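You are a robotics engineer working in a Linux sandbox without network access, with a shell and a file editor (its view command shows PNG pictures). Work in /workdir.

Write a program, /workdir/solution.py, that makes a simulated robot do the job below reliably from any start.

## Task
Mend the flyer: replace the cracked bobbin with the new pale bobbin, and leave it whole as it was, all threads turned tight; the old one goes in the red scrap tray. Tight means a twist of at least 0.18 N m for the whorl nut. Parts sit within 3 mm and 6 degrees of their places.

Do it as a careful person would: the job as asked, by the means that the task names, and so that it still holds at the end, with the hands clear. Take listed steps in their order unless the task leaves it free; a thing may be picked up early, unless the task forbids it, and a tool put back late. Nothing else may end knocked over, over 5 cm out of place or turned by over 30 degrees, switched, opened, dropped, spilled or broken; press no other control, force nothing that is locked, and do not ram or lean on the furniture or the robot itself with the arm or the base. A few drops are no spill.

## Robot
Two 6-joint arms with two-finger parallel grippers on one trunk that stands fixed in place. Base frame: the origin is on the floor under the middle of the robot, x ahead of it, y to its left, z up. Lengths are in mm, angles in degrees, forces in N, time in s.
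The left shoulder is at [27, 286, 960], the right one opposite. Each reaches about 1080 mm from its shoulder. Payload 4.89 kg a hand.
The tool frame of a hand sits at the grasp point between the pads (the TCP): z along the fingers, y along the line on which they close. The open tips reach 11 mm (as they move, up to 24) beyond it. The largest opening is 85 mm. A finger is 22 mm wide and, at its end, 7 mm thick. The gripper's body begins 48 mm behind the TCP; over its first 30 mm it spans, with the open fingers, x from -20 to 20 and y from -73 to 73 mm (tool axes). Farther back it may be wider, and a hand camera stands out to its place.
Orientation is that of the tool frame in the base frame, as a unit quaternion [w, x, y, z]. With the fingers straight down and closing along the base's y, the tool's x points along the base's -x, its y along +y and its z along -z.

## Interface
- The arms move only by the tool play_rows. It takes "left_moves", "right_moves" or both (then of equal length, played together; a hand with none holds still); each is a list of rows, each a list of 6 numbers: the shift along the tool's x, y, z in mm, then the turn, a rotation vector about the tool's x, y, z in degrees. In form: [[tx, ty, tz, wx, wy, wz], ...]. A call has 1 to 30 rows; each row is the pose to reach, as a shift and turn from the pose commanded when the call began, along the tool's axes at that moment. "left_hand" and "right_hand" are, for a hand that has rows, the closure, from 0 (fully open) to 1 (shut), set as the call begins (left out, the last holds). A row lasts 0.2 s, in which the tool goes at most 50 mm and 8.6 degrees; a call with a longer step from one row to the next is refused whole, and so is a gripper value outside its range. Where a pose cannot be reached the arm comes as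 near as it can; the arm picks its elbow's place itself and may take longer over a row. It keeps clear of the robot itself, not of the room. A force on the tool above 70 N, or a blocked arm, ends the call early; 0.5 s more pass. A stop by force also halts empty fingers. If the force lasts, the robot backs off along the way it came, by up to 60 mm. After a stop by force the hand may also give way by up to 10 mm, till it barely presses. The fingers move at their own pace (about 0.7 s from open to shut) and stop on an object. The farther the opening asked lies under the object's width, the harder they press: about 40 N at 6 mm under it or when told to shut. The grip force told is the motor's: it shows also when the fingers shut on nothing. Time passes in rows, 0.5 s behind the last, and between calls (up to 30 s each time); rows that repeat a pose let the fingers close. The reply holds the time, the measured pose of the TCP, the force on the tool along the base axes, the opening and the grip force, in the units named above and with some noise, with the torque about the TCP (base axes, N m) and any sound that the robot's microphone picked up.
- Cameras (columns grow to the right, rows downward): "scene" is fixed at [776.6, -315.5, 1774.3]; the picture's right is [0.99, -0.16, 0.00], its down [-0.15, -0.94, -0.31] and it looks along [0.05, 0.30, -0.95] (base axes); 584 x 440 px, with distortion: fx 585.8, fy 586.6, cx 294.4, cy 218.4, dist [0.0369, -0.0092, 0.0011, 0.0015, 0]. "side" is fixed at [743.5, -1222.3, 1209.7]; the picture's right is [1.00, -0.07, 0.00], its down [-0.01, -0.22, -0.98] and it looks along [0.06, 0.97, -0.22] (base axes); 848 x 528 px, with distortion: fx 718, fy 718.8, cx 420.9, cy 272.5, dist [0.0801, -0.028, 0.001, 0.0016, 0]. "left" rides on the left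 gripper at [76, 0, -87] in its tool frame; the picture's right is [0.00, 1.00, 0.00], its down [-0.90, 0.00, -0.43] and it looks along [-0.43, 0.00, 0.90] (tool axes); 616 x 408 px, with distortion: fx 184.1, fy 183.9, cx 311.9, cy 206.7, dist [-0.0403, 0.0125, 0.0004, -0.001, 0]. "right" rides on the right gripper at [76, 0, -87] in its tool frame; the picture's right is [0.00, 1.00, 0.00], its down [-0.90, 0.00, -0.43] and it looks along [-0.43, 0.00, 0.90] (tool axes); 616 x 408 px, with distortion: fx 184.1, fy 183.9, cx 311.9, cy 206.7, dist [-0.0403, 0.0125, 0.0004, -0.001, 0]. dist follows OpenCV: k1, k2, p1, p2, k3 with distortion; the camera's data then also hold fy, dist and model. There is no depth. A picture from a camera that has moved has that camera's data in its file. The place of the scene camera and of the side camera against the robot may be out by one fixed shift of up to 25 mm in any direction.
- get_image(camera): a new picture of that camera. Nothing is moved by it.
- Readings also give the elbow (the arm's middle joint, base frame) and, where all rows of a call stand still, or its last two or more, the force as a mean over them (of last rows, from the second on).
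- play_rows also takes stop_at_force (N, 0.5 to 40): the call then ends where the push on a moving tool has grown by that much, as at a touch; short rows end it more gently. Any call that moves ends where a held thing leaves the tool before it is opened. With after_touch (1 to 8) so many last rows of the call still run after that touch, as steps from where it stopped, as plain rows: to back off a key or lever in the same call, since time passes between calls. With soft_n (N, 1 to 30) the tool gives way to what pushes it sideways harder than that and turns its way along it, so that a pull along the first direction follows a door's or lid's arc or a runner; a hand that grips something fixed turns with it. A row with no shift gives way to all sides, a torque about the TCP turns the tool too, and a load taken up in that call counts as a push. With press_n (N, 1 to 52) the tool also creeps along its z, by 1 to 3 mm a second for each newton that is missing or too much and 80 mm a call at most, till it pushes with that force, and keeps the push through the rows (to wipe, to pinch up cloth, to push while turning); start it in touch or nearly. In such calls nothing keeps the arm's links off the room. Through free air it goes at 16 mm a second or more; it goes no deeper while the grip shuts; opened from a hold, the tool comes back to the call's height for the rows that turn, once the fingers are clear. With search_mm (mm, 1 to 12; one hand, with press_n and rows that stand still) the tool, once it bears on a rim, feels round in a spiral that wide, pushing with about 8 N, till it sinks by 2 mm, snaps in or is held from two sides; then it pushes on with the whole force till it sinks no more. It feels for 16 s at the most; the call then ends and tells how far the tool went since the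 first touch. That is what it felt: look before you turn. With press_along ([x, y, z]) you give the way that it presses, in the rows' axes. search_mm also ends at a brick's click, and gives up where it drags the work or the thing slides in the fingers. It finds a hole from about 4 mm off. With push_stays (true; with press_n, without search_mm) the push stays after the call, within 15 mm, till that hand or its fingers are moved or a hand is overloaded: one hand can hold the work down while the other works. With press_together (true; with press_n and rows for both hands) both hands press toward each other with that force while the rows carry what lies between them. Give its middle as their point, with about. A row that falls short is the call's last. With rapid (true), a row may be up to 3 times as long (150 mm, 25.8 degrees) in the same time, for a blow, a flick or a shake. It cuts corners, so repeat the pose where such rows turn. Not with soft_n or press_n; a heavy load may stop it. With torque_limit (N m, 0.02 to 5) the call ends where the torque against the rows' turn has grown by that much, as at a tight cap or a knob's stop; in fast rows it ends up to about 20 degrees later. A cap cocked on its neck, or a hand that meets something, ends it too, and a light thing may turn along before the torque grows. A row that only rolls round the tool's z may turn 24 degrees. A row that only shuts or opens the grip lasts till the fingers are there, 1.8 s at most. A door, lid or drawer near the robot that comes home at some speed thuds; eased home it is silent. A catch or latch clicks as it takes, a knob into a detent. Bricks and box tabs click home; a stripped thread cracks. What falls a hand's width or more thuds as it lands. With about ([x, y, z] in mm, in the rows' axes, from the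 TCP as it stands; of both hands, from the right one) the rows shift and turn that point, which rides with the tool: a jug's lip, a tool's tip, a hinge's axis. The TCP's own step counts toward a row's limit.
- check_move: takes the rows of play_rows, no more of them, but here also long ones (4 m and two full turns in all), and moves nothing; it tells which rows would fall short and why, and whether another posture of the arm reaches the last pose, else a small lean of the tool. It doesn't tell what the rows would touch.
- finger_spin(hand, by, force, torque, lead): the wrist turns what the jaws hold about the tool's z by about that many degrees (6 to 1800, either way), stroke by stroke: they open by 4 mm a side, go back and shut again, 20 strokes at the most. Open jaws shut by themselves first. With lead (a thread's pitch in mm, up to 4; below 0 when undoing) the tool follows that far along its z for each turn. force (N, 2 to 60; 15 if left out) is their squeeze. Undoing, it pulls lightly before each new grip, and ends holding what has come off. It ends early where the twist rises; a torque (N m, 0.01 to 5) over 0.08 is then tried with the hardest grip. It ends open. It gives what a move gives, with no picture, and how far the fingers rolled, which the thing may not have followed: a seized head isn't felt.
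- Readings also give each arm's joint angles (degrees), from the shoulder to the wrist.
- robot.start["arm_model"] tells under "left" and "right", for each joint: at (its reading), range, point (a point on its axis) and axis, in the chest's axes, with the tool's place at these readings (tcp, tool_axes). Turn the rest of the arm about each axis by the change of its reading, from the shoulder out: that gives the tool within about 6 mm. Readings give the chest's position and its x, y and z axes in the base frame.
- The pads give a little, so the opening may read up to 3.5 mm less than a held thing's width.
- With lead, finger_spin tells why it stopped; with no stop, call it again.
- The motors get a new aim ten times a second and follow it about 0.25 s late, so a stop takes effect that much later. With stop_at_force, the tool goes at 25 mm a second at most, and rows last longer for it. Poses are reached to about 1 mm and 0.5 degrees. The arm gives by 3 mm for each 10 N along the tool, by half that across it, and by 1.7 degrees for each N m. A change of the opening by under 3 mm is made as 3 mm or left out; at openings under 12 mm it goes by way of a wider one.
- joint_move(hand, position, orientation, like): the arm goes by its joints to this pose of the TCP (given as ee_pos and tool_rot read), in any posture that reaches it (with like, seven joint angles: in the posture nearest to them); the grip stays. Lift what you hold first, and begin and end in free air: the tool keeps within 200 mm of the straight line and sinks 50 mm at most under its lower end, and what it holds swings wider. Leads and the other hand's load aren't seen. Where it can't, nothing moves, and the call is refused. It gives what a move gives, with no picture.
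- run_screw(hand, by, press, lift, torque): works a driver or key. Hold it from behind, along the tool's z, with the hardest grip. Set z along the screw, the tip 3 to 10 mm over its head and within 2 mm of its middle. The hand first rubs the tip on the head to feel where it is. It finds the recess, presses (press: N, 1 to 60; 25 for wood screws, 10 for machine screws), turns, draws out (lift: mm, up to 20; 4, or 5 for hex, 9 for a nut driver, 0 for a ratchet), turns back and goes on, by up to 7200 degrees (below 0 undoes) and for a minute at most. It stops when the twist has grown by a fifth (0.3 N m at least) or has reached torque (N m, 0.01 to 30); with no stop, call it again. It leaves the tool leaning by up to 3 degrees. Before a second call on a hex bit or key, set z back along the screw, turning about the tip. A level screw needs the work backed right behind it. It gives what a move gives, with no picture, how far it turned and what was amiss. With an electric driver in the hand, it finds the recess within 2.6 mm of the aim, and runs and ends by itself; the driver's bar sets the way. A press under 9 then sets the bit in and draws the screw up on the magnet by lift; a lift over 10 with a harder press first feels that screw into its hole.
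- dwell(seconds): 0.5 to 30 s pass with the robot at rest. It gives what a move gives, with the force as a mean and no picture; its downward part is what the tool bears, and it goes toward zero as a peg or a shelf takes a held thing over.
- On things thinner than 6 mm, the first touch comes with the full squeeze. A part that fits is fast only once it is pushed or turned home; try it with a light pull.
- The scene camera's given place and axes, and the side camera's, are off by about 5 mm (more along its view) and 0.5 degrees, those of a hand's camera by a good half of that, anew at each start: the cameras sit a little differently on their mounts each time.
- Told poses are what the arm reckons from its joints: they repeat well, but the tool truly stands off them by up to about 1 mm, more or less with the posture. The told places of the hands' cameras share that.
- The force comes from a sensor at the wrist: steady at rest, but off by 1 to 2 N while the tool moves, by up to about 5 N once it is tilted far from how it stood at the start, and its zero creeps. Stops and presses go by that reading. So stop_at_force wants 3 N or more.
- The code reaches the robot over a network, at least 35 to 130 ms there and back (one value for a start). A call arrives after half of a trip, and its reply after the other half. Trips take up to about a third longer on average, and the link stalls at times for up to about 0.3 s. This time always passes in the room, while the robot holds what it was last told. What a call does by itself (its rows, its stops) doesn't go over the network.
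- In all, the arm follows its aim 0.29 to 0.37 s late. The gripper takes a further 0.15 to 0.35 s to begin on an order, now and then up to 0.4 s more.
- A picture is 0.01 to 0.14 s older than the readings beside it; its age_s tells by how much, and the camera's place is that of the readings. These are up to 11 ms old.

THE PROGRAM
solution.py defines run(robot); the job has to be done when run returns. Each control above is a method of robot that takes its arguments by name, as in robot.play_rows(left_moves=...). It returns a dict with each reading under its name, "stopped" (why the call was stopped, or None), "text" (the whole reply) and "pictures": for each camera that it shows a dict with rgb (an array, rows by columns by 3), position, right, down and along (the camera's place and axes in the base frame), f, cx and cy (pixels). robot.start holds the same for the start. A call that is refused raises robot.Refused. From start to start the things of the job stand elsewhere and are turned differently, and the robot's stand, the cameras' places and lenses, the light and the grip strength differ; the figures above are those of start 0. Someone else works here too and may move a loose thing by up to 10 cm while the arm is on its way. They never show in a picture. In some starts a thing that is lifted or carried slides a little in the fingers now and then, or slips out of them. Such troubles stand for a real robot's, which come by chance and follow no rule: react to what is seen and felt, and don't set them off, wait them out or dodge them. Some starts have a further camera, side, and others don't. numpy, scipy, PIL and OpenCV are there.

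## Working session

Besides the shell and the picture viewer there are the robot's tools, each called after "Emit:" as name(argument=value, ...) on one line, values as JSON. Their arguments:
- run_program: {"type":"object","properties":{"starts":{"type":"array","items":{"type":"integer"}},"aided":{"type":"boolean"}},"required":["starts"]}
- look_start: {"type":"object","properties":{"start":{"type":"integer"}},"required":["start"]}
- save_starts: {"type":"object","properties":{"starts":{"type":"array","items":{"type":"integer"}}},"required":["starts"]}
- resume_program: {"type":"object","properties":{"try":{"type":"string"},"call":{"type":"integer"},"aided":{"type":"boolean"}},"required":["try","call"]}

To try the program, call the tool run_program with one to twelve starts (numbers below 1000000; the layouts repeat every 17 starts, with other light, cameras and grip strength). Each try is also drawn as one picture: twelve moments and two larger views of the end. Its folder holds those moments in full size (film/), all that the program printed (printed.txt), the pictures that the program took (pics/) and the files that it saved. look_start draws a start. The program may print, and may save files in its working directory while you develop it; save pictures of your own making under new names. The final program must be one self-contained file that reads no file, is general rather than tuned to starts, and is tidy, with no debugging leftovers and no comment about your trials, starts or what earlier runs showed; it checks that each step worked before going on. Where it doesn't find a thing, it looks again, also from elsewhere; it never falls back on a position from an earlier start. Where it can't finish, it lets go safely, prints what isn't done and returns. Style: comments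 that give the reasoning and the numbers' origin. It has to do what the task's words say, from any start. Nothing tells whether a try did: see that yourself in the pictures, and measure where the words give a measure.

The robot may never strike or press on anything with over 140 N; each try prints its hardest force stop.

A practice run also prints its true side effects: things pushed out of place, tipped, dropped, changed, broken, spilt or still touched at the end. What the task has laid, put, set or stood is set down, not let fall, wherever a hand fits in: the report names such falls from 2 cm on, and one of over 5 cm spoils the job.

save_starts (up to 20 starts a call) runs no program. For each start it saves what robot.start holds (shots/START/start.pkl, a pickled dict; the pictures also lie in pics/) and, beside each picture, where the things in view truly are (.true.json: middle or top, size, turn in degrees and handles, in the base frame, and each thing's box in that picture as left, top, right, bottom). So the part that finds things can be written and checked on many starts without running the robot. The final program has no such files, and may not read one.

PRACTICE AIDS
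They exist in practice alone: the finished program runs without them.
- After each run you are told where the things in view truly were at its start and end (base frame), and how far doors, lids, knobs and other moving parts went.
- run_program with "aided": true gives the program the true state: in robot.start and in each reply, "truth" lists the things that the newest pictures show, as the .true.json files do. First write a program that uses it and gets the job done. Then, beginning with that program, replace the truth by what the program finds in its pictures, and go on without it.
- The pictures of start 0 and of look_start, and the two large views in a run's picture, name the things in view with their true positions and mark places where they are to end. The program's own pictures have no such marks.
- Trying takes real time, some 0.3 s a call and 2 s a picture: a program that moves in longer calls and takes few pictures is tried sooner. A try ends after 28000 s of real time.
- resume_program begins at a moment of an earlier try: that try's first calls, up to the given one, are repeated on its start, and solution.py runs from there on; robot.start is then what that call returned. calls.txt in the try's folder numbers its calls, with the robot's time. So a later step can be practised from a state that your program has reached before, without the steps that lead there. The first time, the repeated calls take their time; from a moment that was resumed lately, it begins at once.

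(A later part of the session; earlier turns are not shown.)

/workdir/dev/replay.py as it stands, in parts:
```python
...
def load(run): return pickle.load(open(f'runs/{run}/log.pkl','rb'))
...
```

```bash
cd /workdir && ls runs | tail -12; ls runs/024_start116; cat runs/024_start116/out.txt | cut -c1-260 | head -70; cat dev/harness.py dev/s_drop.py dev/s_res.py dev/rec.sh dev/sum.sh
```

```text
021_start108
022_start106
023_start106
024_start110
024_start111
024_start112
024_start113
024_start114
024_start115
024_start116
024_start117
024_start118
calls.txt
film.png
log.pkl
out.txt
printed.txt
solution.py
   . 1 t2.2 r move<travel<park n7 p[419.3, -469.8, 1180.3] F[-0.2, 0.1, 0.0] M-0.01 gap85.1/0.1 j0.0 
   . 2 t4.3 l move<travel<park n7 p[419.7, 469.9, 1179.9] F[-0.2, -0.2, 0.2] M0.0 gap85.1/0.0 j-0.2 
[3-3 t4.3] free_spot[None,[left]] -> [565.92  95.34 748.  ] 
   . 4 t13.4 l move<travel<survey n10 p[564.2, 96.1, 982.9] F[-0.1, 0.3, -0.1] M0.01 gap0.0/31.2 j0.0 
   . 5 t15.1 l move<travel<survey n5 p[566.3, 94.8, 801.3] F[-0.2, 0.1, 0.2] M0.01 gap0.0/30.5 j-0.2 
   . 6 t19.2 l move<feel<survey n20 p[566.5, 94.6, 772.0] F[-0.4, 0.0, 0.4] M0.02 gap0.0/30.7 j-0.2 stopped in row 17 (left hand): the force on the tool changed
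   . 7 t20.9 l move<travel<look_from n5 p[566.0, 94.6, 985.5] F[-0.3, -0.1, -0.5] M-0.02 gap0.0/31.1 j-0.2 
   . 8 t22.7 l move<travel<look_from n5 p[740.3, 15.7, 1047.6] F[0.0, -0.3, 0.0] M-0.02 gap85.1/0.0 j0.1 
[9-9 t22.7] track[Box([723.3  10.7 776.2],157.4)] -> True 
   . 10 t26.9 l move<travel<look_around n16 p[723.3, 10.1, 985.3] F[-0.3, 0.0, 0.6] M0.02 gap85.1/0.1 j135.2 
   . 11 t27.9 l move<travel<look_around n1 p[723.5, 11.3, 955.3] F[-0.3, -0.1, -0.1] M0.01 gap85.1/0.0 j134.7 
   . 13 t29.5 l <genexpr><twist<look_around n4 p[723.2, 11.1, 955.0] F[0.0, 0.0, 0.4] M0.02 gap85.1/0.1 j44.6 
   . 15 t31.2 l <genexpr><twist<look_around n4 p[723.2, 11.0, 954.9] F[-0.4, -0.2, 0.0] M0.01 gap85.1/0.0 j-45.2 
   . 17 t32.8 l <genexpr><twist<look_around n4 p[723.3, 10.9, 954.9] F[-0.1, 0.4, 0.4] M0.0 gap85.1/0.1 j-135.2 
[18-18 t32.8] track[Box([667.4  20.4 748.2],134.6)] -> True 
[6-18 t32.8] calibrate[left] -> None mount [ 1.92  2.47 -2.64 -0.52  0.04 -0.19] Box([727.9  10.7 776.2],157.8) Box([667.4  20.4 748.2],134.6) truth [728.0, 11.0, 918.0]
[18-18 t32.8] free_spot[whorl nut,[left]] -> [562.37  95.39 748.2 ] truth [728.0, 11.0, 918.0] 0
[18-18 t32.8] plan[whorl nut,1,[left],60] -> [left,Hold([ 0.   0.  19.6],[ 0.  0. -1.],25.2,8),Pose([562.4  95.4 765.2],[0. 0. 1.])] truth [728.0, 11.0, 918.0] 0
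   . 19 t37.0 l move<travel<pick n1 p[723.9, 11.5, 985.5] F[0.0, 0.3, -0.3] M0.0 gap85.1/0.0 j-135.1 
   . 20 t41.2 l move<travel<pick n17 p[727.3, 10.1, 985.3] F[-0.4, 0.2, 0.0] M0.0 gap41.7/0.1 j6.6 
[21-21 t41.2] track[Box([727.9  10.7 776.2],157.8)] -> True 
   . 22 t42.4 l move<pick<fetch n1 p[728.4, 10.7, 983.4] F[-0.4, 0.1, 0.6] M0.02 gap41.7/0.0 j6.5 
   . 23 t45.5 l move<feel<pick n12 p[728.2, 10.2, 937.8] F[-0.2, -0.2, 0.1] M0.01 gap41.7/0.0 j6.8 
   . 24 t48.0 l <genexpr><twist<grip_nut n8 p[727.7, 10.2, 937.1] F[-0.2, -0.3, 0.0] M0.01 gap41.7/0.0 j-164.6 
   . 25 t49.2 l move<feel<grip_nut n1 p[728.2, 11.6, 937.9] F[-0.1, 0.1, 0.0] M0.01 gap41.7/0.1 j-164.6 
   . 26 t50.8 l grip<grip_nut<unscrew n1 p[728.0, 10.6, 938.2] F[-0.3, -2.6, 0.4] M0.01 gap26.3/37.7 j-164.6 
   . 27 t51.9 l push<unscrew<pick n2 p[728.0, 10.5, 938.2] F[-1.8, -0.3, 9.4] M-0.01 gap26.3/37.8 j-164.6 
   . 28 t55.5 l <genexpr><twist<unscrew n14 p[728.1, 10.3, 937.6] F[0.6, -2.4, 5.6] M-0.03 gap25.2/37.8 j164.4 
   . 29 t56.6 l push<unscrew<pick n2 p[728.0, 10.4, 937.6] F[1.6, -3.4, 0.0] M-0.02 gap25.2/37.8 j164.5 
   . 30 t57.7 l push<thread_holds<unscrew n2 p[728.1, 10.6, 937.6] F[1.8, -2.8, -1.5] M0.0 gap25.2/37.4 j164.5 
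   . 31 t58.9 l push<thread_holds<unscrew n2 p[728.1, 10.6, 937.6] F[0.0, -0.4, -6.4] M-0.01 gap25.2/37.3 j164.5 
   . 32 t60.9 l push<thread_holds<unscrew n2 p[728.2, 11.4, 937.5] F[0.0, -1.0, -2.4] M0.02 gap25.2/37.7 j164.5 
   . 33 t63.2 l release<unscrew<pick n1 p[728.3, 11.2, 938.3] F[-0.4, -0.1, 0.7] M0.03 gap41.2/0.2 j164.5 
   . 34 t66.7 l <genexpr><twist<grip_nut n14 p[728.3, 11.1, 938.3] F[-0.3, 0.0, -0.1] M0.0 gap41.2/0.1 j-164.5 
   . 35 t67.7 l move<feel<grip_nut n1 p[727.3, 10.7, 939.6] F[-0.1, -0.1, 0.0] M0.01 gap41.2/0.0 j-164.3 
   . 36 t69.2 l grip<grip_nut<unscrew n1 p[726.8, 9.3, 940.2] F[-0.7, -3.4, 1.1] M0.01 gap25.5/38.0 j-164.4 
   . 37 t70.4 l push<unscrew<pick n2 p[726.4, 8.6, 939.8] F[-3.5, -4.4, 9.7] M0.03 gap25.5/37.7 j-164.3 
   . 38 t74.0 l <genexpr><twist<unscrew n14 p[726.5, 8.2, 940.2] F[-3.6, -4.7, 9.0] M-0.01 gap25.2/37.8 j164.6 
   . 39 t75.1 l push<unscrew<pick n2 p[727.1, 9.2, 940.6] F[-2.3, -3.4, 2.1] M-0.01 gap25.2/37.5 j164.6 
   . 40 t76.3 l push<thread_holds<unscrew n2 p[727.1, 9.2, 940.6] F[-1.1, -2.9, -0.4] M-0.02 gap25.2/37.9 j164.6 
   . 41 t77.4 l push<thread_holds<unscrew n2 p[727.3, 9.4, 940.7] F[-0.9, -2.4, -2.2] M-0.01 gap25.2/37.3 j164.6 
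   . 42 t78.7 l push<thread_holds<unscrew n2 p[727.5, 10.1, 941.0] F[1.3, -2.3, -4.4] M0.03 gap25.2/38.0 j164.7 
   . 43 t79.8 l push<thread_holds<unscrew n2 p[727.7, 9.4, 940.5] F[0.8, -4.1, 0.7] M0.03 gap25.2/37.6 j164.7 
   . 44 t82.0 l release<unscrew<pick n1 p[727.4, 8.9, 940.3] F[-0.4, 0.2, 0.2] M0.01 gap41.7/0.0 j164.8 
   . 45 t85.5 l <genexpr><twist<grip_nut n14 p[727.6, 11.0, 939.5] F[0.1, 0.0, 0.4] M-0.01 gap41.7/0.0 j-164.7 
   . 46 t86.5 l move<feel<grip_nut n1 p[727.4, 10.6, 940.5] F[-0.2, 0.2, -0.2] M-0.01 gap41.7/0.0 j-164.6 
   . 47 t88.0 l grip<grip_nut<unscrew n1 p[727.2, 9.5, 940.6] F[-0.5, -2.8, -0.1] M0.02 gap26.0/37.4 j-164.5 
   . 48 t89.2 l push<unscrew<pick n2 p[727.1, 9.2, 940.5] F[-2.8, -2.8, 8.8] M0.03 gap26.0/38.0 j-164.5 
   . 49 t92.7 l <genexpr><twist<unscrew n14 p[727.3, 9.2, 940.9] F[-2.8, -2.3, 7.5] M-0.03 gap25.2/37.6 j164.4 
   . 50 t93.9 l push<unscrew<pick n2 p[727.4, 9.2, 940.9] F[-0.9, -2.5, 0.3] M-0.02 gap25.2/38.1 j164.5 
   . 51 t95.0 l push<thread_holds<unscrew n2 p[727.4, 9.3, 941.0] F[-0.6, -2.6, -1.4] M-0.01 gap25.2/37.6 j164.6 
   . 52 t96.2 l push<thread_holds<unscrew n2 p[727.6, 10.0, 941.1] F[-1.1, -2.5, -3.4] M-0.01 gap25.2/37.9 j164.5 
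   . 53 t97.3 l push<thread_holds<unscrew n2 p[727.5, 9.6, 940.9] F[-1.7, -2.2, 0.5] M0.01 gap25.2/37.8 j164.6 
   . 54 t98.7 l release<unscrew<pick n1 p[727.9, 10.8, 940.9] F[-0.6, 0.1, 0.3] M0.0 gap41.7/0.0 j164.5 
   . 55 t102.2 l <genexpr><twist<grip_nut n14 p[727.7, 10.6, 941.0] F[0.1, 0.4, 0.2] M0.01 gap41.7/0.1 j-164.3 
   . 56 t103.2 l move<feel<grip_nut n1 p[727.9, 10.7, 940.1] F[-0.1, 0.2, 0.2] M0.02 gap41.7/0.0 j-164.4 
   . 57 t105.2 l grip<grip_nut<unscrew n1 p[727.5, 9.9, 940.5] F[0.2, -2.7, 0.1] M0.04 gap26.0/37.0 j-164.4 
   . 58 t106.3 l push<unscrew<pick n2 p[727.4, 9.9, 940.4] F[-2.4, -2.9, 6.8] M0.03 gap26.0/37.8 j-164.5 
   . 59 t109.9 l <genexpr><twist<unscrew n14 p[727.6, 9.7, 940.9] F[-1.6, -2.7, 7.7] M-0.02 gap25.2/37.8 j164.1 
   . 60 t111.0 l push<unscrew<pick n2 p[727.7, 9.9, 941.0] F[-1.5, -3.2, 0.2] M0.02 gap25.2/37.1 j164.3 
   . 61 t112.2 l push<thread_holds<unscrew n2 p[727.6, 9.9, 941.0] F[1.2, -3.4, -2.1] M0.02 gap25.2/38.1 j164.3 
   . 62 t113.3 l push<thread_holds<unscrew n2 p[727.8, 10.3, 941.2] F[-1.0, -1.7, -5.2] M0.03 gap25.2/37.6 j164.2 
   . 63 t114.5 l push<thread_holds<unscrew n2 p[727.7, 10.3, 941.1] F[-0.3, -2.7, 0.1] M0.03 gap25.2/38.0 j164.2 
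   . 64 t116.0 l release<unscrew<pick n1 p[727.7, 10.2, 941.1] F[0.1, 0.2, -0.4] M0.01 gap41.7/0.1 j164.4 
   . 65 t119.6 l <genexpr><twist<grip_nut n14 p[727.6, 10.6, 941.1] F[-0.1, 0.2, -0.4] M0.0 gap41.7/0.0 j-164.3 
   . 66 t120.6 l move<feel<grip_nut n1 p[728.6, 10.8, 942.2] F[-0.3, 0.2, 0.3] M0.0 gap41.7/0.0 j-164.4 
   . 67 t122.1 l grip<grip_nut<unscrew n1 p[728.2, 9.8, 941.8] F[-0.8, -2.6, 0.6] M0.02 gap26.0/37.6 j-164.5 
   . 68 t123.3 l push<unscrew<pick n2 p[728.1, 9.8, 941.8] F[-0.1, -1.6, 7.4] M0.04 gap26.0/38.3 j-164.5 
   . 69 t126.8 l <genexpr><twist<unscrew n14 p[728.0, 9.5, 942.6] F[-3.2, -2.0, 7.1] M-0.01 gap25.5/37.9 j164.3 
   . 70 t128.0 l push<unscrew<pick n2 p[728.1, 9.5, 942.6] F[-1.6, -3.0, 0.0] M-0.01 gap25.5/37.8 j164.5 


# ======================================================================= development harness
import sys as _sys, pickle as _pickle, time as _time, traceback as _tb, functools as _ft
_plain_run = run
class _Proxy:
    def __init__(s, robot):
        s.r = robot; s.start = robot.start; s.Refused = robot.Refused; s.log = []; s.T = {}; s.last = robot.start; s.n = 0; s.job = None; s.hook = None
        s.note(robot.start)
    def note(s, r):
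        t = r.get('truth')
        if t: s.T.update({x['name']: x for x in (t['things'] if isinstance(t, dict) else t)})
    def who(s):
        f = _sys._getframe(2); n = []
        while f:
            if f.f_code.co_name not in ('w', 'play', 'run', 'persist', 'look'): n.append(f.f_code.co_name)
            f = f.f_back
        return '<'.join(n[:3])
    def play_rows(s, **kw):
        side = 'left' if 'left_moves' in kw else 'right'
        if s.hook: kw = s.hook(s, side, kw) or kw
        r = s.last = s.r.play_rows(**kw); s.n += 1; s.note(r)
        extra = [l for l in r['text'].split('\n') if not l.startswith(('left_', 'right_', 'chest', 'clock', 'right joints', 'left joints', 'stopped in row'))]
        print(f"   . {s.n} t{r['clock']} {side[0]} {s.who()} n{len(kw[side+'_moves'])} p{r[side+'_ee_pos']} F{r[side+'_contact_force']} M{r[side+'_moment'][2]} gap{r[side+'_finger_gap']}/{r[side+'_grip_force']} j{r[side+'_joint angles'][6]}", (r['stopped'] or '')[:60], *extra)
        if r['stopped'] and 'asked' not in r['stopped']: print('STOP', r['stopped'])
        for l in extra:
            if 'short' in l or 'heard' in l: print('NOTE', s.n, s.who(), l[:300])
        return r
    def get_image(s, camera):
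        r = s.r.get_image(camera=camera); s.n += 1; s.note(r)
        h = {x.side: x for x in s.job.hands}.get(camera)
        s.log.append(dict(n=s.n, tag=s.who(), cam=camera, pic=r['pictures'][camera], truth=dict(s.T), p=h and h.position, R=h and h.rotation, gap=h and h.gap, mount=h.mount if h else np.zeros(6),
                          bench=s.job.bench and [(b.top.copy(), b.yaw, b.size) for b in (s.job.bench.board, s.job.bench.flyer, s.job.bench.tray)]))
        return r
def _show(v):
    if isinstance(v, Part): return v.name
    if isinstance(v, Hold): return f'Hold({v.centre.round(1)},{v.axis.round(2)},{v.width},{v.clearance})'
    if isinstance(v, Pose): return f'Pose({v.centre.round(1)},{v.axis.round(2)})'
    if isinstance(v, Box): return f'Box({v.top.round(1)},{v.yaw:.1f})'
    if isinstance(v, Hand): return v.side
    if isinstance(v, (list, tuple)): return '[' + ','.join(filter(None, map(_show, v))) + ']'
    if isinstance(v, (View, Job, Bench)) or callable(v): return ''
    if isinstance(v, (np.ndarray, float)): return str(np.round(v, 2))
    return str(v)
def _trace(P, owner, name):
    f = getattr(owner, name)
    def w(*a, **k):
        n0 = P.n
        r = f(*a, **k)
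        part = next((x for x in a if isinstance(x, Part)), None) or next((x.load for x in a if isinstance(x, Hand) and x.load), None)
        t = part and P.T.get(part.name)
        more = f"truth {t['centre']} {t['tilt']}" if t else ''
        if name == 'track': a = a[:2]
        if name == 'plan': a = (a[1], len(a[2]), *a[3:])
        if name == 'calibrate': more = f"mount {a[1].mount.round(2)} {_show(a[0].bench.flyer)} {_show(a[0].bench.board)} truth {P.T.get('whorl nut', {}).get('centre')}"
        if name in ('follow_slide', 'pick') and a[1].load: more += f' held {_show(a[1].held)} at {a[1].load_pose.centre.round(1)}'
        print(f"[{n0}-{P.n} t{P.last['clock']}] {name}{_show(a)} -> {_show(r)} {more}")
        return r
    setattr(owner, name, w)
def _prepare(robot):
    _sys.stdout = open('out.txt', 'w', buffering=1); np.set_printoptions(suppress=True, linewidth=200)
    P = _Proxy(robot)
    init = Job.__init__
    def w(s, r): init(s, r); P.job = s
    Job.__init__ = w
    for n in 'calibrate watch_part pick set_down slide_on follow_slide locate drag_clear hand_over rearrange unscrew screw_on'.split(): _trace(P, Job, n)
    for n in 'track plan free_spot news find'.split(): _trace(P, Bench, n)
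    return P
def run(robot):
    P = _prepare(robot); t0 = _time.process_time()
    P.hook = globals().get('_hook')
    try: globals().get('_scenario', _plain_run)(P)
    except Exception: _tb.print_exc(file=_sys.stdout); print('CRASH')
    finally:
        print('cpu', round(_time.process_time() - t0), 'calls', P.n, 'pics', len(P.log), 'clock', P.last['clock'])
        _pickle.dump(P.log, open('log.pkl', 'wb'))
# forced drops: open the fingers somewhere in the first carry of each step
import random as _random
_state = {'armed': False}
def _hook(P, side, kw):
    h = {x.side: x for x in P.job.hands}[side]
    who = [f.name for f in _tb.extract_stack()]
    if not (_state['armed'] and h.load) or 'rearrange' in who or 'put_aside' in who or 'travel' not in who: return
    rows = kw[side + '_moves']; rng = _state['rng']
    if np.hypot(*(h.rotation @ rows[-1][:3])[:2]) < 30 and rng.random() < 0.5: return
    _state['armed'] = False
    k = rng.randrange(len(rows)); rows = np.array(rows)
    if k:
        P.r.play_rows(**{side + '_moves': rows[:k].tolist()})
    step = Rotation.from_rotvec(rows[k - 1][3:] if k else [0, 0, 0], degrees=True).inv().apply(rows[0][:3]) * 0.25
    print('FORCED DROP', h.load.name, (h.position + h.rotation @ rows[k][:3]).round())
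    return {side + '_hand': max(0.0, 1 - (h.gap + 8) / 85), side + '_moves': [[*(step * i), 0, 0, 0] for i in (1, 2, 3, 4)]}
def _scenario(P):
    _state['rng'] = _random.Random(str(P.start['left_ee_pos']) + str(P.start['right_contact_force']) + SEED)
    job = Job(P); job.survey(); lost = set()
    for step, part in [(job.take_off, p) for p in (NUT, WHORL, SPACER)] + [(job.scrap, OLD_BOBBIN)] + [(job.put_on, p) for p in (NEW_BOBBIN, SPACER, WHORL, NUT)] + [(job.check_scrap, OLD_BOBBIN)]:
        if part in lost: break
        _state['armed'] = True
        try: job.persist(step, part)
        except Stuck as e:
            print('STUCK', e); lost.add(part)
            if part in job.bench.stack or part is NEW_BOBBIN: break
            job.free_hands()
    job.give_up()
SEED = 'd'
def _resume(P, side):
    P.start = {**_pickle.load(open('/workdir/shots/0/start.pkl', 'rb')), **P.start}
    job = Job(P); job.hands.sort(key=lambda h: h.side != side); job.out = [job.main]
    return job, job.main
def _tw(hand, a, n):
    M = []
    for i in range(n): hand.twist(a); M.append(int(round(100 * hand.reading('moment')[2])))
    return M
def _st(P, hand, tag, *a):
    hand.look(); n, f = P.T['whorl nut'], P.T['spinning flyer']
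    print('@', tag, *a, 'F', hand.reading('contact_force'), 'gap', hand.gap, 'nut', n['centre'], n['yaw'], n['tilt'], 'flyer', f['centre'], f['yaw'])
def _pull(hand, n=3):
    F = []
    for i in range(n): hand.push(-1); F.append((float(hand.position[2]), float(hand.reading('contact_force')[2])))
    hand.push(n); return F
def _rebuild(P, run, call):
    L = [e for e in _pickle.load(open(f'/workdir/runs/{run}/log.pkl', 'rb')) if e['n'] <= call]
    main = next(e['cam'] for e in L if 'calibrate' in e['tag'])
    job, hand = _resume(P, main); e = L[-1]
    b = job.bench = Bench(*[Box(t.copy(), y, s) for t, y, s in e['bench']])
    for h in job.hands:
        m = [x['mount'] for x in L if x['cam'] == h.side and x['mount'].any()]
        if m: h.mount, h.calibrated = m[-1], True
    job.out = [h for h in job.hands if h.side == e['cam']] or [hand]
    job.first_scene = View(L[0]['pic'], np.zeros(6))
    job.first_scene.mount[:3] = job.first_scene.axes @ (b.board.top - (Bench.seen_in(job.first_scene) or b).board.top)
    for part in (NUT, WHORL, SPACER, OLD_BOBBIN, NEW_BOBBIN):
        b.forget(part); b.remember(part, Pose(np.array(e['truth'][part.name]['centre']), UP))
    return job, hand, b
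#!/bin/bash
# recovery digest of one run folder
grep -v '^   \.' /workdir/runs/$1/out.txt | grep 'FORCED\|\] find\|\] news\|STUCK\|Setback\|drag\|hand_over\|BREAK\|turned on\|Error\|Stuck\|CRASH\|^cpu\|rearr\|short\|Stopped' | grep -v 'is not in the fingers' | sed -E 's/ t[0-9.]+\]/]/; s/Pose\(//g; s/ +/ /g; s/\.0\b//g; s/(grooved|whorl|nylon) (whorl|nut|spacer)/\2/g; s/ bobbin//g; s/\[\],//' | cut -c1-${2:-150}
#!/bin/bash
for d in /workdir/runs/$1*; do echo "== ${d##*/}: $(grep -v '^   \.\|^\[\|^STOP\|heard: thud' $d/out.txt | cut -c1-${2:-110} | sed 's/The flyer is mended.*/OK/; s/The whorl nut is turned on with//; s/Setback: //' | tr '\n' '|' | sed -E 's/FORCED DROP[^|]*\|the [a-z ]* is not in the fingers.\|/D /g' | cut -c1-900) taps $(grep -c 'move<slide_on<put_on' $d/out.txt)"; done
```

```bash
cd /workdir && grep -n 'NOTE' runs/024_start116/out.txt | head -3 | cut -c1-420; n=$(grep -n 'NOTE.*short' runs/024_start116/out.txt | head -1 | cut -d: -f1); sed -n "$((n-16)),$((n+8))p" runs/024_start116/out.txt | cut -c1-330
```

```text
151:NOTE 138 move<travel<set_down heard: thud
199:NOTE 183 move<travel<set_down left hand out of reach, approached as far as the arm can: row 12 (row 12: the arm would meet the robot's body; short by 6.0 mm and 11.0 degrees)
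203:NOTE 184 move<travel<set_down left hand out of reach, approached as far as the arm can: row 1 (row 1: the arm would meet the robot's body; short by 4.0 mm and 8.0 degrees)
   . 170 t345.3 r move<travel<park n1 p[726.4, 10.6, 985.0] F[0.2, 0.4, 0.0] M-0.01 gap85.1/0.0 j134.8 
   . 171 t348.9 r move<travel<park n14 p[418.0, -468.9, 1178.4] F[0.0, 0.9, -0.1] M0.01 gap85.1/0.1 j-0.4 
   . 172 t353.6 l move<travel<hand_over n20 p[466.1, 98.5, 1140.3] F[-4.0, -1.0, -0.8] M0.16 gap56.3/37.8 j-71.8 
   . 173 t355.4 l move<travel<hand_over n5 p[477.7, 5.3, 1130.5] F[-4.5, -0.3, -0.9] M0.07 gap56.3/38.1 j-89.8 
   . 174 t359.3 r move<travel<hand_over n15 p[603.7, -87.2, 1127.7] F[0.4, 4.8, 0.0] M0.61 gap72.5/0.1 j0.4 
   . 175 t360.3 l move<settle<hand_over n1 p[478.9, 5.8, 1129.2] F[-4.8, -0.3, -1.0] M0.06 gap56.3/38.1 j-89.8 
   . 176 t361.2 l move<settle<hand_over n1 p[478.8, 5.5, 1130.3] F[-4.3, -0.1, -1.1] M0.03 gap56.3/37.6 j-89.8 
   . 177 t362.6 r move<hand_over<rearrange n3 p[529.0, -24.8, 1130.5] F[0.8, 4.9, -0.1] M0.64 gap72.5/0.1 j0.1 
   . 178 t365.9 r move<feel<hand_over n13 p[511.0, -9.0, 1129.9] F[0.7, 4.6, -0.2] M0.62 gap72.5/0.0 j0.2 
   . 179 t368.1 r grip<hand_over<rearrange n1 p[512.4, -9.7, 1130.1] F[3.4, 2.6, 0.3] M0.6 gap48.4/35.8 j-0.7 
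Setback: the grooved whorl is not in the fingers.
   . 180 t369.5 r release<free_hands<_scenario n1 p[510.5, -8.4, 1130.1] F[0.6, 4.6, 0.0] M0.59 gap64.4/0.0 j-0.1 
   . 181 t370.8 r move<back_off<free_hands n3 p[545.2, -38.0, 1129.7] F[0.5, 4.8, -0.4] M0.61 gap64.4/0.1 j0.0 
[181-181 t370.8] free_spot[grooved whorl,[left,right]] -> [442.37 155.39 748.2 ] truth [497.0, 0.0, 1129.0] 99
   . 182 t374.9 r move<travel<park n16 p[419.8, -469.8, 1180.0] F[0.0, 0.5, 0.7] M0.0 gap64.4/0.1 j0.2 
   . 183 t378.1 l move<travel<set_down n20 p[478.8, 31.7, 1093.8] F[-3.5, -1.4, 0.9] M-0.01 gap56.3/38.1 j-107.8  left hand out of reach, approached as far as the arm can: row 12 (row 12: the arm would meet the robot's body; short by 6.0 mm and 11.0 degrees)
NOTE 183 move<travel<set_down left hand out of reach, approached as far as the arm can: row 12 (row 12: the arm would meet the robot's body; short by 6.0 mm and 11.0 degrees)
Setback: the left arm fell short of [481. 108. 985.].
[183-183 t378.1] free_spot[grooved whorl,[left,right]] -> [442.37 155.39 748.2 ] truth [496.0, 36.0, 1086.0] 146
   . 184 t379.3 l move<travel<set_down n20 p[478.8, 31.7, 1093.7] F[-3.7, -1.3, 1.1] M-0.04 gap56.3/37.5 j-107.8  left hand out of reach, approached as far as the arm can: row 1 (row 1: the arm would meet the robot's body; short by 4.0 mm and 8.0 degrees)
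NOTE 184 move<travel<set_down left hand out of reach, approached as far as the arm can: row 1 (row 1: the arm would meet the robot's body; short by 4.0 mm and 8.0 degrees)
Setback: the left arm fell short of [481. 108. 985.].
[184-184 t379.3] free_spot[grooved whorl,[left,right]] -> [442.37 155.39 748.2 ] truth [496.0, 36.0, 1086.0] 146
   . 185 t380.4 l move<travel<set_down n20 p[479.0, 31.5, 1092.6] F[-3.2, -1.0, 0.9] M-0.04 gap56.3/37.9 j-107.8  left hand out of reach, approached as far as the arm can: row 1 (row 1: the arm would meet the robot's body; short by 4.0 mm and 8.0 degrees)
NOTE 185 move<travel<set_down left hand out of reach, approached as far as the arm can: row 1 (row 1: the arm would meet the robot's body; short by 4.0 mm and 8.0 degrees)
```

```bash
cd /workdir && sed -n 182,188p runs/024_start116/calls.txt | cut -c1-300; n=$(grep -n 'NOTE.*short' runs/024_start116/out.txt | head -1 | cut -d: -f1); sed -n "$((n-48)),$((n-16))p" runs/024_start116/out.txt | grep -v '^   \. .*twist' | cut -c1-260; tail -12 runs/024_start116/out.txt | cut -c1-250
```

```text
182 370.8 s play_rows
183 374.9 s play_rows
184 378.1 s play_rows
185 379.3 s play_rows
186 380.4 s play_rows
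187 381.6 s play_rows
188 382.7 s play_rows
NOTE 138 move<travel<set_down heard: thud
Setback: the grooved whorl is not in the fingers.
   . 139 t271.5 l move<travel<look_around n16 p[585.1, 82.9, 985.3] F[0.1, -0.1, -0.4] M0.0 gap85.1/0.2 j135.1 
   . 140 t272.9 l move<travel<look_around n3 p[585.4, 83.5, 876.0] F[-0.6, 0.4, 0.3] M0.01 gap85.1/0.1 j135.0 
[147-147 t277.8] find[grooved whorl,[],[585.1  83.  984.3]] -> Pose([565.4  83.1 764. ],[ 0.06  0.55 -0.83]) truth [565.0, 81.0, 765.0] 156
[138-147 t277.8] locate[grooved whorl] -> None truth [565.0, 81.0, 765.0] 156
[147-147 t277.8] free_spot[grooved whorl,[left]] -> [442.37 155.39 748.2 ] truth [565.0, 81.0, 765.0] 156
[147-147 t277.8] plan[grooved whorl,1,[left],60] -> None truth [565.0, 81.0, 765.0] 156
[147-147 t277.8] free_spot[grooved whorl,[left,right]] -> [442.37 155.39 748.2 ] truth [565.0, 81.0, 765.0] 156
[147-147 t277.8] plan[grooved whorl,1,[left,right]] -> None truth [565.0, 81.0, 765.0] 156
[147-147 t277.8] plan[grooved whorl,32,[left,right]] -> [left,Hold([-2.   0.  21.2],[-0.5   0.    0.87],56,8),Pose([442.4 155.4 767.2],[-0. -0. -1.])] truth [565.0, 81.0, 765.0] 156
   . 148 t309.3 l move<travel<pick n3 p[585.2, 83.5, 985.8] F[-0.1, 0.3, -0.4] M-0.02 gap85.1/0.1 j-134.9 
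   . 149 t312.4 l move<travel<pick n12 p[559.9, 24.4, 984.8] F[-0.7, -0.1, 3.3] M-0.11 gap72.0/0.0 j-31.8 
   . 150 t314.3 l move<travel<pick n5 p[559.0, 26.5, 795.4] F[-0.8, 0.0, 3.6] M-0.12 gap72.0/0.1 j-30.7 
[150-151 t314.3] watch_part[left,grooved whorl] -> True truth [565.0, 81.0, 765.0] 156
   . 152 t315.9 l move<pick<rearrange n1 p[560.7, 26.1, 794.9] F[-0.5, -0.2, 3.4] M-0.1 gap72.0/0.1 j-31.4 
   . 153 t319.0 l move<feel<pick n12 p[564.4, 65.3, 775.3] F[-1.0, -0.6, 3.2] M-0.14 gap72.0/0.1 j-33.6 
   . 154 t321.2 l grip<pick<rearrange n1 p[564.5, 65.2, 775.4] F[-1.2, -0.3, 3.2] M-0.19 gap56.3/37.8 j-33.6 
   . 156 t322.9 l move<back_off<pick n4 p[560.2, 25.3, 794.7] F[-0.8, 0.2, 3.2] M-0.12 gap56.3/38.2 j-31.1 
[147-156 t322.9] pick[left,grooved whorl,Hold([-2.   0.  21.2],[-0.5   0.    0.87],56,8)] -> True truth [561.0, 42.0, 784.0] 156 held Hold([-1.7  0.3 22.3],[-0.5   0.01  0.87],56,8.0) at [562.2  44.5 783.4]
   . 157 t324.6 l move<travel<park n5 p[560.3, 25.5, 985.6] F[-0.7, 0.2, 3.3] M-0.12 gap56.3/37.5 j-31.1 
   . 158 t329.4 l move<travel<park n20 p[419.4, 470.7, 1178.6] F[-0.4, -0.2, -0.2] M0.0 gap56.3/37.6 j-0.4 
   . 159 t333.0 r move<travel<look_from n14 p[726.9, 10.2, 1045.5] F[-0.3, 0.3, 0.0] M0.01 gap85.1/0.2 j0.2 
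   . 161 t337.2 r move<travel<look_around n17 p[726.5, 10.6, 985.1] F[-0.1, 0.0, 0.0] M0.0 gap85.1/0.0 j-135.2 
   . 162 t338.2 r move<travel<look_around n1 p[726.2, 11.0, 955.8] F[-0.1, 0.3, 0.6] M0.0 gap85.1/0.1 j-134.9 
[156-169 t343.2] calibrate[right] -> None mount [-3.6   2.51  0.72  0.56  0.87 -0.26] Box([726.3  10.7 776.2],162.2) Box([667.4  20.4 748.2],134.6) truth [562.0, 111.0, 755.0]
   . 170 t345.3 r move<travel<park n1 p[726.4, 10.6, 985.0] F[0.2, 0.4, 0.0] M-0.01 gap85.1/0.0 j134.8 
    r = f(*a, **k)
  File "solution.py", line 1240, in set_down
    self.travel(hand, position - STANDOFF * rotation[:, 2], rotation)
    ~~~~~~~~~~~^^^^^^^^^^^^^^^^^^^^^^^^^^^^^^^^^^^^^^^^^^^^^^^^^^^^^^
  File "solution.py", line 1002, in travel
    hand.move(at_height(position, max(height, position[2])), rotation, gap=gap)
    ~~~~~~~~~^^^^^^^^^^^^^^^^^^^^^^^^^^^^^^^^^^^^^^^^^^^^^^^^^^^^^^^^^^^^^^^^^^
  File "solution.py", line 690, in move
    raise Setback(f"the {self.side} arm fell short of {position.round()}")
<run_path>.Setback: the left arm fell short of [481. 108. 985.]
CRASH
cpu 77 calls 188 pics 25 clock 383.9
```

```bash
cd /workdir && python3 -c "
import pickle,numpy as np
s=pickle.load(open('shots/0/start.pkl','rb'))
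import json
print(json.dumps(s['arm_model'])[:2500])
"; cat dev/t_inv.py | head -40
```

```text
{"left": {"at": [13.86, 4.23, 0.01, 84.31, 88.42, 90.03, 13.74], "range": [[-170.0, 170.0], [-95.0, 112.0], [0.0, 0.0], [2.0, 164.0], [-66.0, 273.0], [-170.0, 170.0], [-175.0, 175.0]], "point": [[60.0, 420.0, 0.0], [26.9, 286.0, 0.0], [26.9, 286.0, 0.0], [88.8, 405.7, 423.8], [469.2, 311.8, 433.8], [438.8, 188.5, 433.8], [535.7, 164.7, 333.6]], "axis": [[0.0, 0.0, -1.0], [0.2395, 0.9709, 0.0], [0.0, 0.0, 0.0], [0.2395, 0.9709, 0.0], [-0.2395, -0.9709, 0.0], [0.9709, -0.2395, -0.002], [0.0019, -0.0009, 1.0]], "slides": [false, false, false, false, false, false, false], "tcp": [535.5, 164.8, 191.6], "tool_axes": [[-1.0, 0.0021, 0.0019], [0.0021, 1.0, 0.0009], [-0.0019, 0.0009, -1.0]]}, "right": {"at": [0.33, -3.62, 0.0, 101.08, 97.42, 89.99, 0.34], "range": [[-170.0, 170.0], [-95.0, 112.0], [0.0, 0.0], [2.0, 164.0], [-66.0, 273.0], [-170.0, 170.0], [-175.0, 175.0]], "point": [[60.0, -420.0, 0.0], [59.2, -282.0, 0.0], [59.2, -282.0, 0.0], [33.1, -413.2, 424.2], [421.8, -410.9, 373.2], [421.1, -283.9, 373.2], [521.0, -283.3, 273.1]], "axis": [[0.0, 0.0, 1.0], [-0.0058, 1.0, 0.0], [0.0, 0.0, 0.0], [-0.0058, 1.0, 0.0], [0.0058, -1.0, 0.0], [-1.0, -0.0058, 0.0008], [-0.0008, 0.0002, -1.0]], "slides": [false, false, false, false, false, false, false], "tcp": [520.9, -283.3, 131.1], "tool_axes": [[-1.0, 0.0001, 0.0008], [0.0001, 1.0, 0.0002], [-0.0008, 0.0002, -1.0]]}}
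import sys,time; sys.path[:0]=['dev','src']
from t_geo import *
M=pickle.load(open('/tmp/M.pkl','rb'))
ims=[]
for s,L in logs():
  if s not in('8','14','2','6'): continue
  seen=set()
  for e in L:
    tag,_,name=e['tag'].partition(':')
    if e['tag'] not in('hover:whorl nut','lost:whorl nut','lost:pale bobbin','grip:whorl nut') or e['tag'] in seen: continue
    seen.add(e['tag'])
    v=mk(e,M[s]); T=e['truth']; part=PARTS[name]; c=np.array(T[name]['centre'])
    found=search_part(v,part,c,20,part.resting_axes(),lambda P:np.full(np.shape(P)[:-1],748.))
    h=int(part.radius*2.2/v.pixel_size(c))+3
    ims.append(draw(v,np.zeros((0,3)),c,h,300,s+e['tag']))
    for m,p in found[:2]:
        P=part.outline(p,v.eye)[0]
        ims.append(draw(v,P[~part.hides(p,P,v.eye)],c,h,300,'%.2f lean %.0f'%(m,p.lean)))
sheet(ims,6,'/tmp/m0.png')
```

```bash
cd /workdir && n=$(grep -n 'does not go onto' runs/024_start111/out.txt | head -1 | cut -d: -f1); sed -n "$((n-135)),$((n+40))p" runs/024_start111/out.txt | grep -v 'twist\|move<settle\|move<slide_on<put_on' | cut -c1-230 | sed 's/stopped in row.*/T/' | awk 'NR<34 || NR>52'
```

```text
   . 553 t1031.1 r move<feel<slide_on n7 p[711.6, -90.4, 947.4] F[-0.8, 0.5, 0.6] M0.02 gap55.2/43.6 j-151.0 T
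   . 557 t1034.7 r move<feel<slide_on n7 p[711.3, -89.4, 947.3] F[-0.2, 0.3, 0.4] M0.01 gap54.9/43.0 j-150.7 T
   . 561 t1038.3 r move<feel<slide_on n7 p[710.5, -89.2, 947.3] F[0.3, 0.2, 0.5] M-0.01 gap54.9/42.7 j-150.4 T
   . 565 t1042.0 r move<feel<slide_on n7 p[708.5, -90.3, 946.1] F[-0.2, 0.4, 0.5] M0.01 gap54.9/42.0 j-151.2 T
   . 568 t1044.7 r move<feel<slide_on n7 p[709.3, -89.6, 946.8] F[-0.3, -0.8, 1.9] M0.02 gap54.9/42.4 j-150.9 T
   . 571 t1047.5 r move<feel<slide_on n7 p[709.2, -89.5, 947.0] F[-0.3, 0.0, 1.1] M0.03 gap54.9/41.7 j-150.4 T
   . 575 t1051.2 r move<feel<slide_on n7 p[708.4, -89.3, 947.0] F[0.1, -0.6, 1.2] M0.01 gap54.9/42.3 j-151.0 T
   . 579 t1055.0 r move<feel<slide_on n7 p[708.8, -89.6, 946.6] F[-0.1, 0.0, 0.9] M0.02 gap54.9/42.0 j-151.1 T
   . 583 t1058.9 r move<feel<slide_on n7 p[707.2, -90.3, 941.8] F[0.2, 0.8, 0.7] M0.04 gap54.9/42.6 j-150.6 T
   . 587 t1062.5 r move<feel<slide_on n6 p[709.2, -90.5, 942.1] F[-3.3, 0.5, 0.7] M0.0 gap54.9/41.9 j-150.7 T
   . 591 t1066.2 r move<feel<slide_on n6 p[708.6, -90.2, 942.1] F[-3.0, -3.1, 1.7] M0.04 gap54.9/42.1 j-150.6 T
   . 595 t1069.8 r move<feel<slide_on n6 p[708.2, -89.7, 942.3] F[-3.1, -3.1, 0.3] M0.05 gap54.9/41.9 j-150.8 T
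   . 599 t1073.5 r move<feel<slide_on n6 p[706.5, -89.7, 942.4] F[-1.0, 0.9, 0.5] M0.02 gap53.5/38.0 j-150.8 T
   . 603 t1077.0 r move<feel<slide_on n6 p[707.1, -90.4, 944.4] F[-1.7, 3.7, 0.1] M-0.03 gap53.5/37.4 j-150.7 T
   . 606 t1079.7 r move<feel<slide_on n6 p[708.3, -90.9, 946.3] F[0.1, 0.5, 0.7] M0.02 gap53.5/37.1 j-150.3 T
   . 609 t1082.5 r move<feel<slide_on n7 p[710.0, -90.7, 946.8] F[0.3, -0.2, 1.4] M0.02 gap53.5/37.3 j-151.0 T
   . 612 t1085.5 r move<feel<slide_on n7 p[709.8, -88.9, 947.2] F[-0.5, 0.0, 0.8] M-0.02 gap53.5/36.9 j-150.6 T
   . 616 t1089.1 r move<feel<slide_on n7 p[708.7, -88.5, 947.5] F[-0.4, -0.4, 0.8] M0.01 gap53.5/37.7 j-150.5 T
   . 619 t1092.1 r move<feel<slide_on n7 p[707.2, -89.6, 942.9] F[0.7, -0.8, 0.9] M0.02 gap53.2/37.0 j-151.0 T
   . 623 t1095.9 r move<feel<slide_on n6 p[706.6, -89.6, 942.2] F[0.1, 0.2, 1.8] M0.01 gap53.2/37.6 j-150.9 T
   . 627 t1099.7 r move<feel<slide_on n6 p[706.5, -90.0, 942.6] F[0.4, -0.2, 0.9] M-0.01 gap53.2/37.6 j-150.9 T
   . 631 t1103.2 r move<feel<slide_on n6 p[706.8, -91.1, 944.6] F[-0.7, 4.7, -0.1] M-0.01 gap53.2/37.9 j-151.0 T
   . 635 t1106.8 r move<feel<slide_on n6 p[709.2, -91.3, 946.3] F[-0.2, 0.4, 0.9] M0.0 gap53.2/37.0 j-150.8 T
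   . 639 t1110.4 r move<feel<slide_on n7 p[708.7, -91.0, 946.2] F[-0.1, 0.4, 1.1] M0.0 gap53.2/37.4 j-150.8 T
   . 643 t1114.0 r move<feel<slide_on n7 p[710.6, -90.0, 946.9] F[-0.6, -0.4, 1.5] M0.02 gap53.2/37.0 j-150.6 T
   . 647 t1117.7 r move<feel<slide_on n7 p[710.2, -88.8, 947.0] F[-0.2, -0.5, 1.2] M-0.03 gap53.2/37.1 j-150.7 T
   . 650 t1120.5 r move<feel<slide_on n7 p[710.3, -87.9, 947.2] F[0.5, 0.2, 1.2] M-0.01 gap53.2/37.7 j-150.6 T
   . 654 t1124.0 r move<feel<slide_on n7 p[708.9, -87.2, 947.8] F[-0.3, 0.5, 0.5] M0.02 gap53.2/37.3 j-150.5 T
   . 658 t1127.7 r move<feel<slide_on n7 p[707.2, -88.5, 947.8] F[0.3, 0.4, 0.0] M0.02 gap53.2/37.0 j-150.6 T
   . 661 t1130.5 r move<feel<slide_on n7 p[707.0, -88.4, 947.9] F[0.7, 0.0, 1.0] M0.03 gap53.2/37.7 j-150.6 T
   . 665 t1134.4 r move<feel<slide_on n7 p[706.8, -90.2, 941.8] F[0.5, 0.6, 1.2] M0.01 gap53.2/37.1 j-150.9 T
   . 669 t1138.0 r move<feel<slide_on n6 p[706.2, -90.5, 942.5] F[2.6, 3.7, -0.9] M-0.04 gap53.2/37.5 j-150.8 T
   . 673 t1141.6 r move<feel<slide_on n6 p[706.4, -91.4, 942.8] F[-0.5, 4.4, 1.5] M-0.03 gap53.2/36.8 j-150.8 T
[694-704 t1173.6] locate[grooved whorl] -> None truth [639.0, 105.0, 757.0] 0
[704-704 t1173.6] plan[grooved whorl,1,[right],30] -> [right,Hold([ 0.   0.  13.7],[ 0.  0. -1.],56,8),Pose([702.4 -88.6 902.4],[0. 0. 1.])] truth [639.0, 105.0, 757.0] 0
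   . 705 t1184.5 r move<travel<pick n3 p[638.6, 105.2, 984.9] F[0.2, 0.0, 0.0] M-0.01 gap85.1/0.1 j134.9 
   . 706 t1188.4 r move<travel<pick n16 p[638.8, 105.7, 985.6] F[0.7, 0.0, 0.4] M0.01 gap72.5/0.1 j2.4 
   . 707 t1189.8 r move<travel<pick n4 p[640.1, 104.3, 816.7] F[0.4, -0.1, 0.6] M0.01 gap72.5/0.1 j2.4 
[707-708 t1189.8] watch_part[right,grooved whorl] -> True truth [639.0, 105.0, 757.0] 0
   . 709 t1191.1 r move<pick<fetch n1 p[640.3, 105.1, 815.4] F[0.0, -0.1, 0.8] M0.01 gap72.5/0.0 j1.9 
   . 710 t1194.1 r move<feel<pick n12 p[639.6, 104.4, 771.1] F[0.5, 0.1, 0.9] M-0.02 gap72.5/0.0 j2.4 
   . 711 t1196.1 r grip<pick<fetch n1 p[639.7, 104.3, 771.3] F[0.0, 0.1, 0.0] M0.02 gap54.9/44.7 j2.5 
   . 713 t1197.6 r move<back_off<pick n4 p[639.6, 104.1, 816.2] F[0.9, 0.8, -0.6] M0.01 gap54.9/45.3 j2.5 
[704-713 t1197.6] pick[right,grooved whorl,Hold([ 0.   0.  13.7],[ 0.  0. -1.],56,8)] -> True truth [640.0, 104.0, 802.0] 0 held Hold([-1.1 -0.3 13.9],[-0. -0. -1.],56,8.0) at [640.7 104.3 802.3]
   . 714 t1199.1 r move<travel<slide_on n4 p[639.3, 104.1, 985.1] F[0.4, 0.0, -0.7] M0.01 gap54.9/44.3 j2.5 
   . 715 t1200.7 r move<travel<slide_on n5 p[701.5, -88.0, 986.4] F[0.8, 0.7, 0.6] M-0.01 gap54.9/44.9 j1.7 
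[716-716 t1200.7] track[Box([700.2 -89.4 776.4],87.9)] -> True 
[717-718 t1201.7] follow_slide[right] -> [-0.71 -0.21  1.  ] truth [699.0, -90.0, 941.0] 0 held Hold([-1.1 -0.3 13.9],[-0. -0. -1.],56,8.0) at [700.4 -89.7 941.2]
[719-719 t1201.7] track[Box([700.  -89.1 776.4],87.9)] -> True 
   . 721 t1204.5 r move<feel<slide_on n9 p[699.0, -88.9, 947.2] F[0.8, 0.2, 0.6] M0.0 gap54.9/44.5 j1.8 T
   . 724 t1208.4 r move<feel<slide_on n8 p[699.9, -89.4, 921.4] F[0.5, -0.2, 1.0] M0.01 gap54.9/45.1 j1.6 
```

```bash
cd /workdir && n=$(grep -n 'does not go onto' runs/024_start111/out.txt | head -1 | cut -d: -f1); sed -n "$((n-260)),$((n-130))p" runs/024_start111/out.txt | grep -v 'twist\|move<settle\|move<slide_on<put_on' | cut -c1-250 | sed 's/stopped in row.*/T/' | tail -48 | head -40
```

```text
   . 479 t929.0 r move<travel<look_around n1 p[690.9, -85.8, 985.5] F[0.0, 0.2, -0.8] M0.0 gap41.7/0.1 j33.6 
   . 480 t933.7 r move<travel<look_around n20 p[701.2, -88.5, 986.1] F[0.2, 0.0, -0.4] M-0.01 gap84.8/0.1 j-134.7 
   . 481 t934.5 r move<travel<look_around n1 p[700.5, -88.2, 955.1] F[-0.6, 0.0, 0.2] M0.0 gap84.8/0.1 j-134.8 
[488-488 t939.0] track[Box([699.6 -88.5 776.4],88.0)] -> True 
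[488-488 t939.0] plan[grooved whorl,1,[right],30] -> [right,Hold([ 0.   0.  13.7],[ 0.  0. -1.],56,8),Pose([699.6 -88.5 902.4],[0. 0. 1.])] truth [837.0, -150.0, 757.0] 0
   . 489 t941.2 r move<travel<pick n1 p[700.3, -88.4, 984.9] F[0.4, 0.4, -0.5] M-0.01 gap84.8/0.0 j135.1 
   . 490 t945.1 r move<travel<pick n16 p[836.6, -149.7, 985.3] F[-0.5, -0.1, -0.2] M-0.01 gap72.0/0.0 j-5.4 
   . 491 t946.5 r move<travel<pick n4 p[835.6, -150.1, 817.0] F[0.8, 0.1, 0.0] M-0.01 gap72.0/0.0 j-5.2 
[491-492 t946.5] watch_part[right,grooved whorl] -> True truth [837.0, -150.0, 757.0] 0
   . 493 t947.7 r move<pick<fetch n1 p[838.2, -150.9, 815.7] F[-0.8, 0.4, 0.1] M-0.02 gap72.0/0.1 j-5.2 
   . 494 t950.8 r move<feel<pick n12 p[838.3, -149.7, 771.0] F[-0.3, 0.1, 1.0] M0.0 gap72.0/0.0 j-5.3 
   . 495 t952.8 r grip<pick<fetch n1 p[838.1, -149.9, 771.2] F[-0.1, 0.3, 0.9] M-0.01 gap54.3/44.6 j-5.3 
   . 497 t954.3 r move<back_off<pick n4 p[837.6, -149.9, 815.6] F[0.1, 0.2, -1.2] M0.0 gap54.3/45.2 j-5.3 
[488-497 t954.3] pick[right,grooved whorl,Hold([ 0.   0.  13.7],[ 0.  0. -1.],56,8)] -> True truth [837.0, -150.0, 801.0] 0 held Hold([ 0.2 -0.2 13.8],[-0.  0. -1.],56,8.0) at [ 837.5 -150.1  801.8]
   . 498 t955.8 r move<travel<slide_on n4 p[836.9, -149.6, 984.9] F[-0.1, 0.1, -0.5] M-0.04 gap54.3/44.8 j-5.2 
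FORCED DROP grooved whorl [ 734. -104.  985.]
   . 499 t958.2 r move<travel<slide_on n4 p[734.2, -103.7, 985.2] F[0.3, 0.0, 0.4] M-0.03 gap62.4/0.0 j0.3  heard: thud
NOTE 499 move<travel<slide_on heard: thud
Setback: the grooved whorl is not in the fingers.
   . 500 t962.2 r move<travel<look_around n17 p[734.2, -103.5, 985.2] F[0.8, -0.2, 0.3] M-0.02 gap85.1/0.0 j-135.2 
   . 501 t963.1 r move<travel<look_around n1 p[734.1, -103.4, 956.4] F[0.3, -0.1, 0.9] M-0.01 gap85.1/0.0 j-135.0 
[508-508 t967.8] track[Box([699.8 -88.6 776.4],87.9)] -> True 
[508-508 t967.8] find[grooved whorl,[],[ 734.2 -103.7  985.2]] -> Pose([ 751.3 -111.8  787.4],[0. 0. 1.]) truth [751.0, -112.0, 787.0] 0
[499-508 t967.8] locate[grooved whorl] -> None truth [751.0, -112.0, 787.0] 0
[508-508 t967.8] plan[grooved whorl,1,[right],30] -> [right,Hold([-3.7  0.  15.1],[-0.17  0.   -0.98],56,8),Pose([699.8 -88.6 902.4],[0. 0. 1.])] truth [751.0, -112.0, 787.0] 0
   . 509 t983.3 r move<travel<pick n1 p[733.7, -103.6, 984.6] F[0.5, 0.8, -0.2] M0.01 gap85.1/0.1 j134.9 
   . 510 t988.0 r move<travel<pick n20 p[752.5, -110.8, 985.7] F[-0.5, 0.7, 0.3] M-0.01 gap72.5/0.2 j-35.1 
   . 511 t991.4 r move<travel<pick n14 p[766.1, -115.4, 985.8] F[0.2, 0.8, 0.6] M0.03 gap72.5/0.2 j-153.8 
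   . 512 t992.9 r move<travel<pick n4 p[764.6, -115.3, 845.6] F[0.0, 0.4, 0.5] M0.01 gap72.5/0.0 j-153.6 
[512-513 t992.9] watch_part[right,grooved whorl] -> True truth [751.0, -112.0, 787.0] 0
   . 514 t994.2 r move<pick<fetch n1 p[764.4, -115.3, 845.7] F[-0.5, 0.4, 0.8] M0.01 gap72.5/0.0 j-153.6 
   . 515 t997.2 r move<feel<pick n12 p[757.3, -113.7, 801.8] F[-0.4, 0.5, 1.0] M0.0 gap72.5/0.0 j-152.9 
   . 516 t999.2 r grip<pick<fetch n1 p[757.4, -113.8, 802.0] F[-0.2, 0.5, 1.0] M0.02 gap55.2/44.8 j-152.9 
   . 518 t1000.7 r move<back_off<pick n4 p[764.7, -115.9, 846.2] F[-0.2, 0.8, 0.3] M0.0 gap55.2/44.7 j-153.1 
[508-518 t1000.7] pick[right,grooved whorl,Hold([-3.7  0.  15.1],[-0.17  0.   -0.98],56,8)] -> True truth [758.0, -114.0, 831.0] 1 held Hold([-4.8 -0.4 15.7],[-0.17 -0.   -0.98],56,8.0) at [ 757.7 -113.5  831.6]
   . 519 t1002.2 r move<travel<slide_on n4 p[765.3, -114.8, 985.3] F[0.6, 0.6, 0.6] M0.01 gap55.2/44.8 j-153.1 
   . 520 t1003.2 r move<travel<slide_on n2 p[706.7, -91.4, 985.3] F[0.5, 0.3, 0.2] M0.02 gap55.2/44.5 j-151.0 
[521-521 t1003.2] track[Box([698.5 -88.1 776.4],88.0)] -> True 
[522-523 t1004.2] follow_slide[right] -> [ 1.04 -0.27  1.  ] truth [700.0, -89.0, 941.0] 1 held Hold([-4.8 -0.4 16.9],[-0.17 -0.   -0.99],56,8.0) at [698.4 -87.7 940.6]
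[524-524 t1004.2] track[Box([702.4 -88.6 776.4],87.9)] -> True 
```

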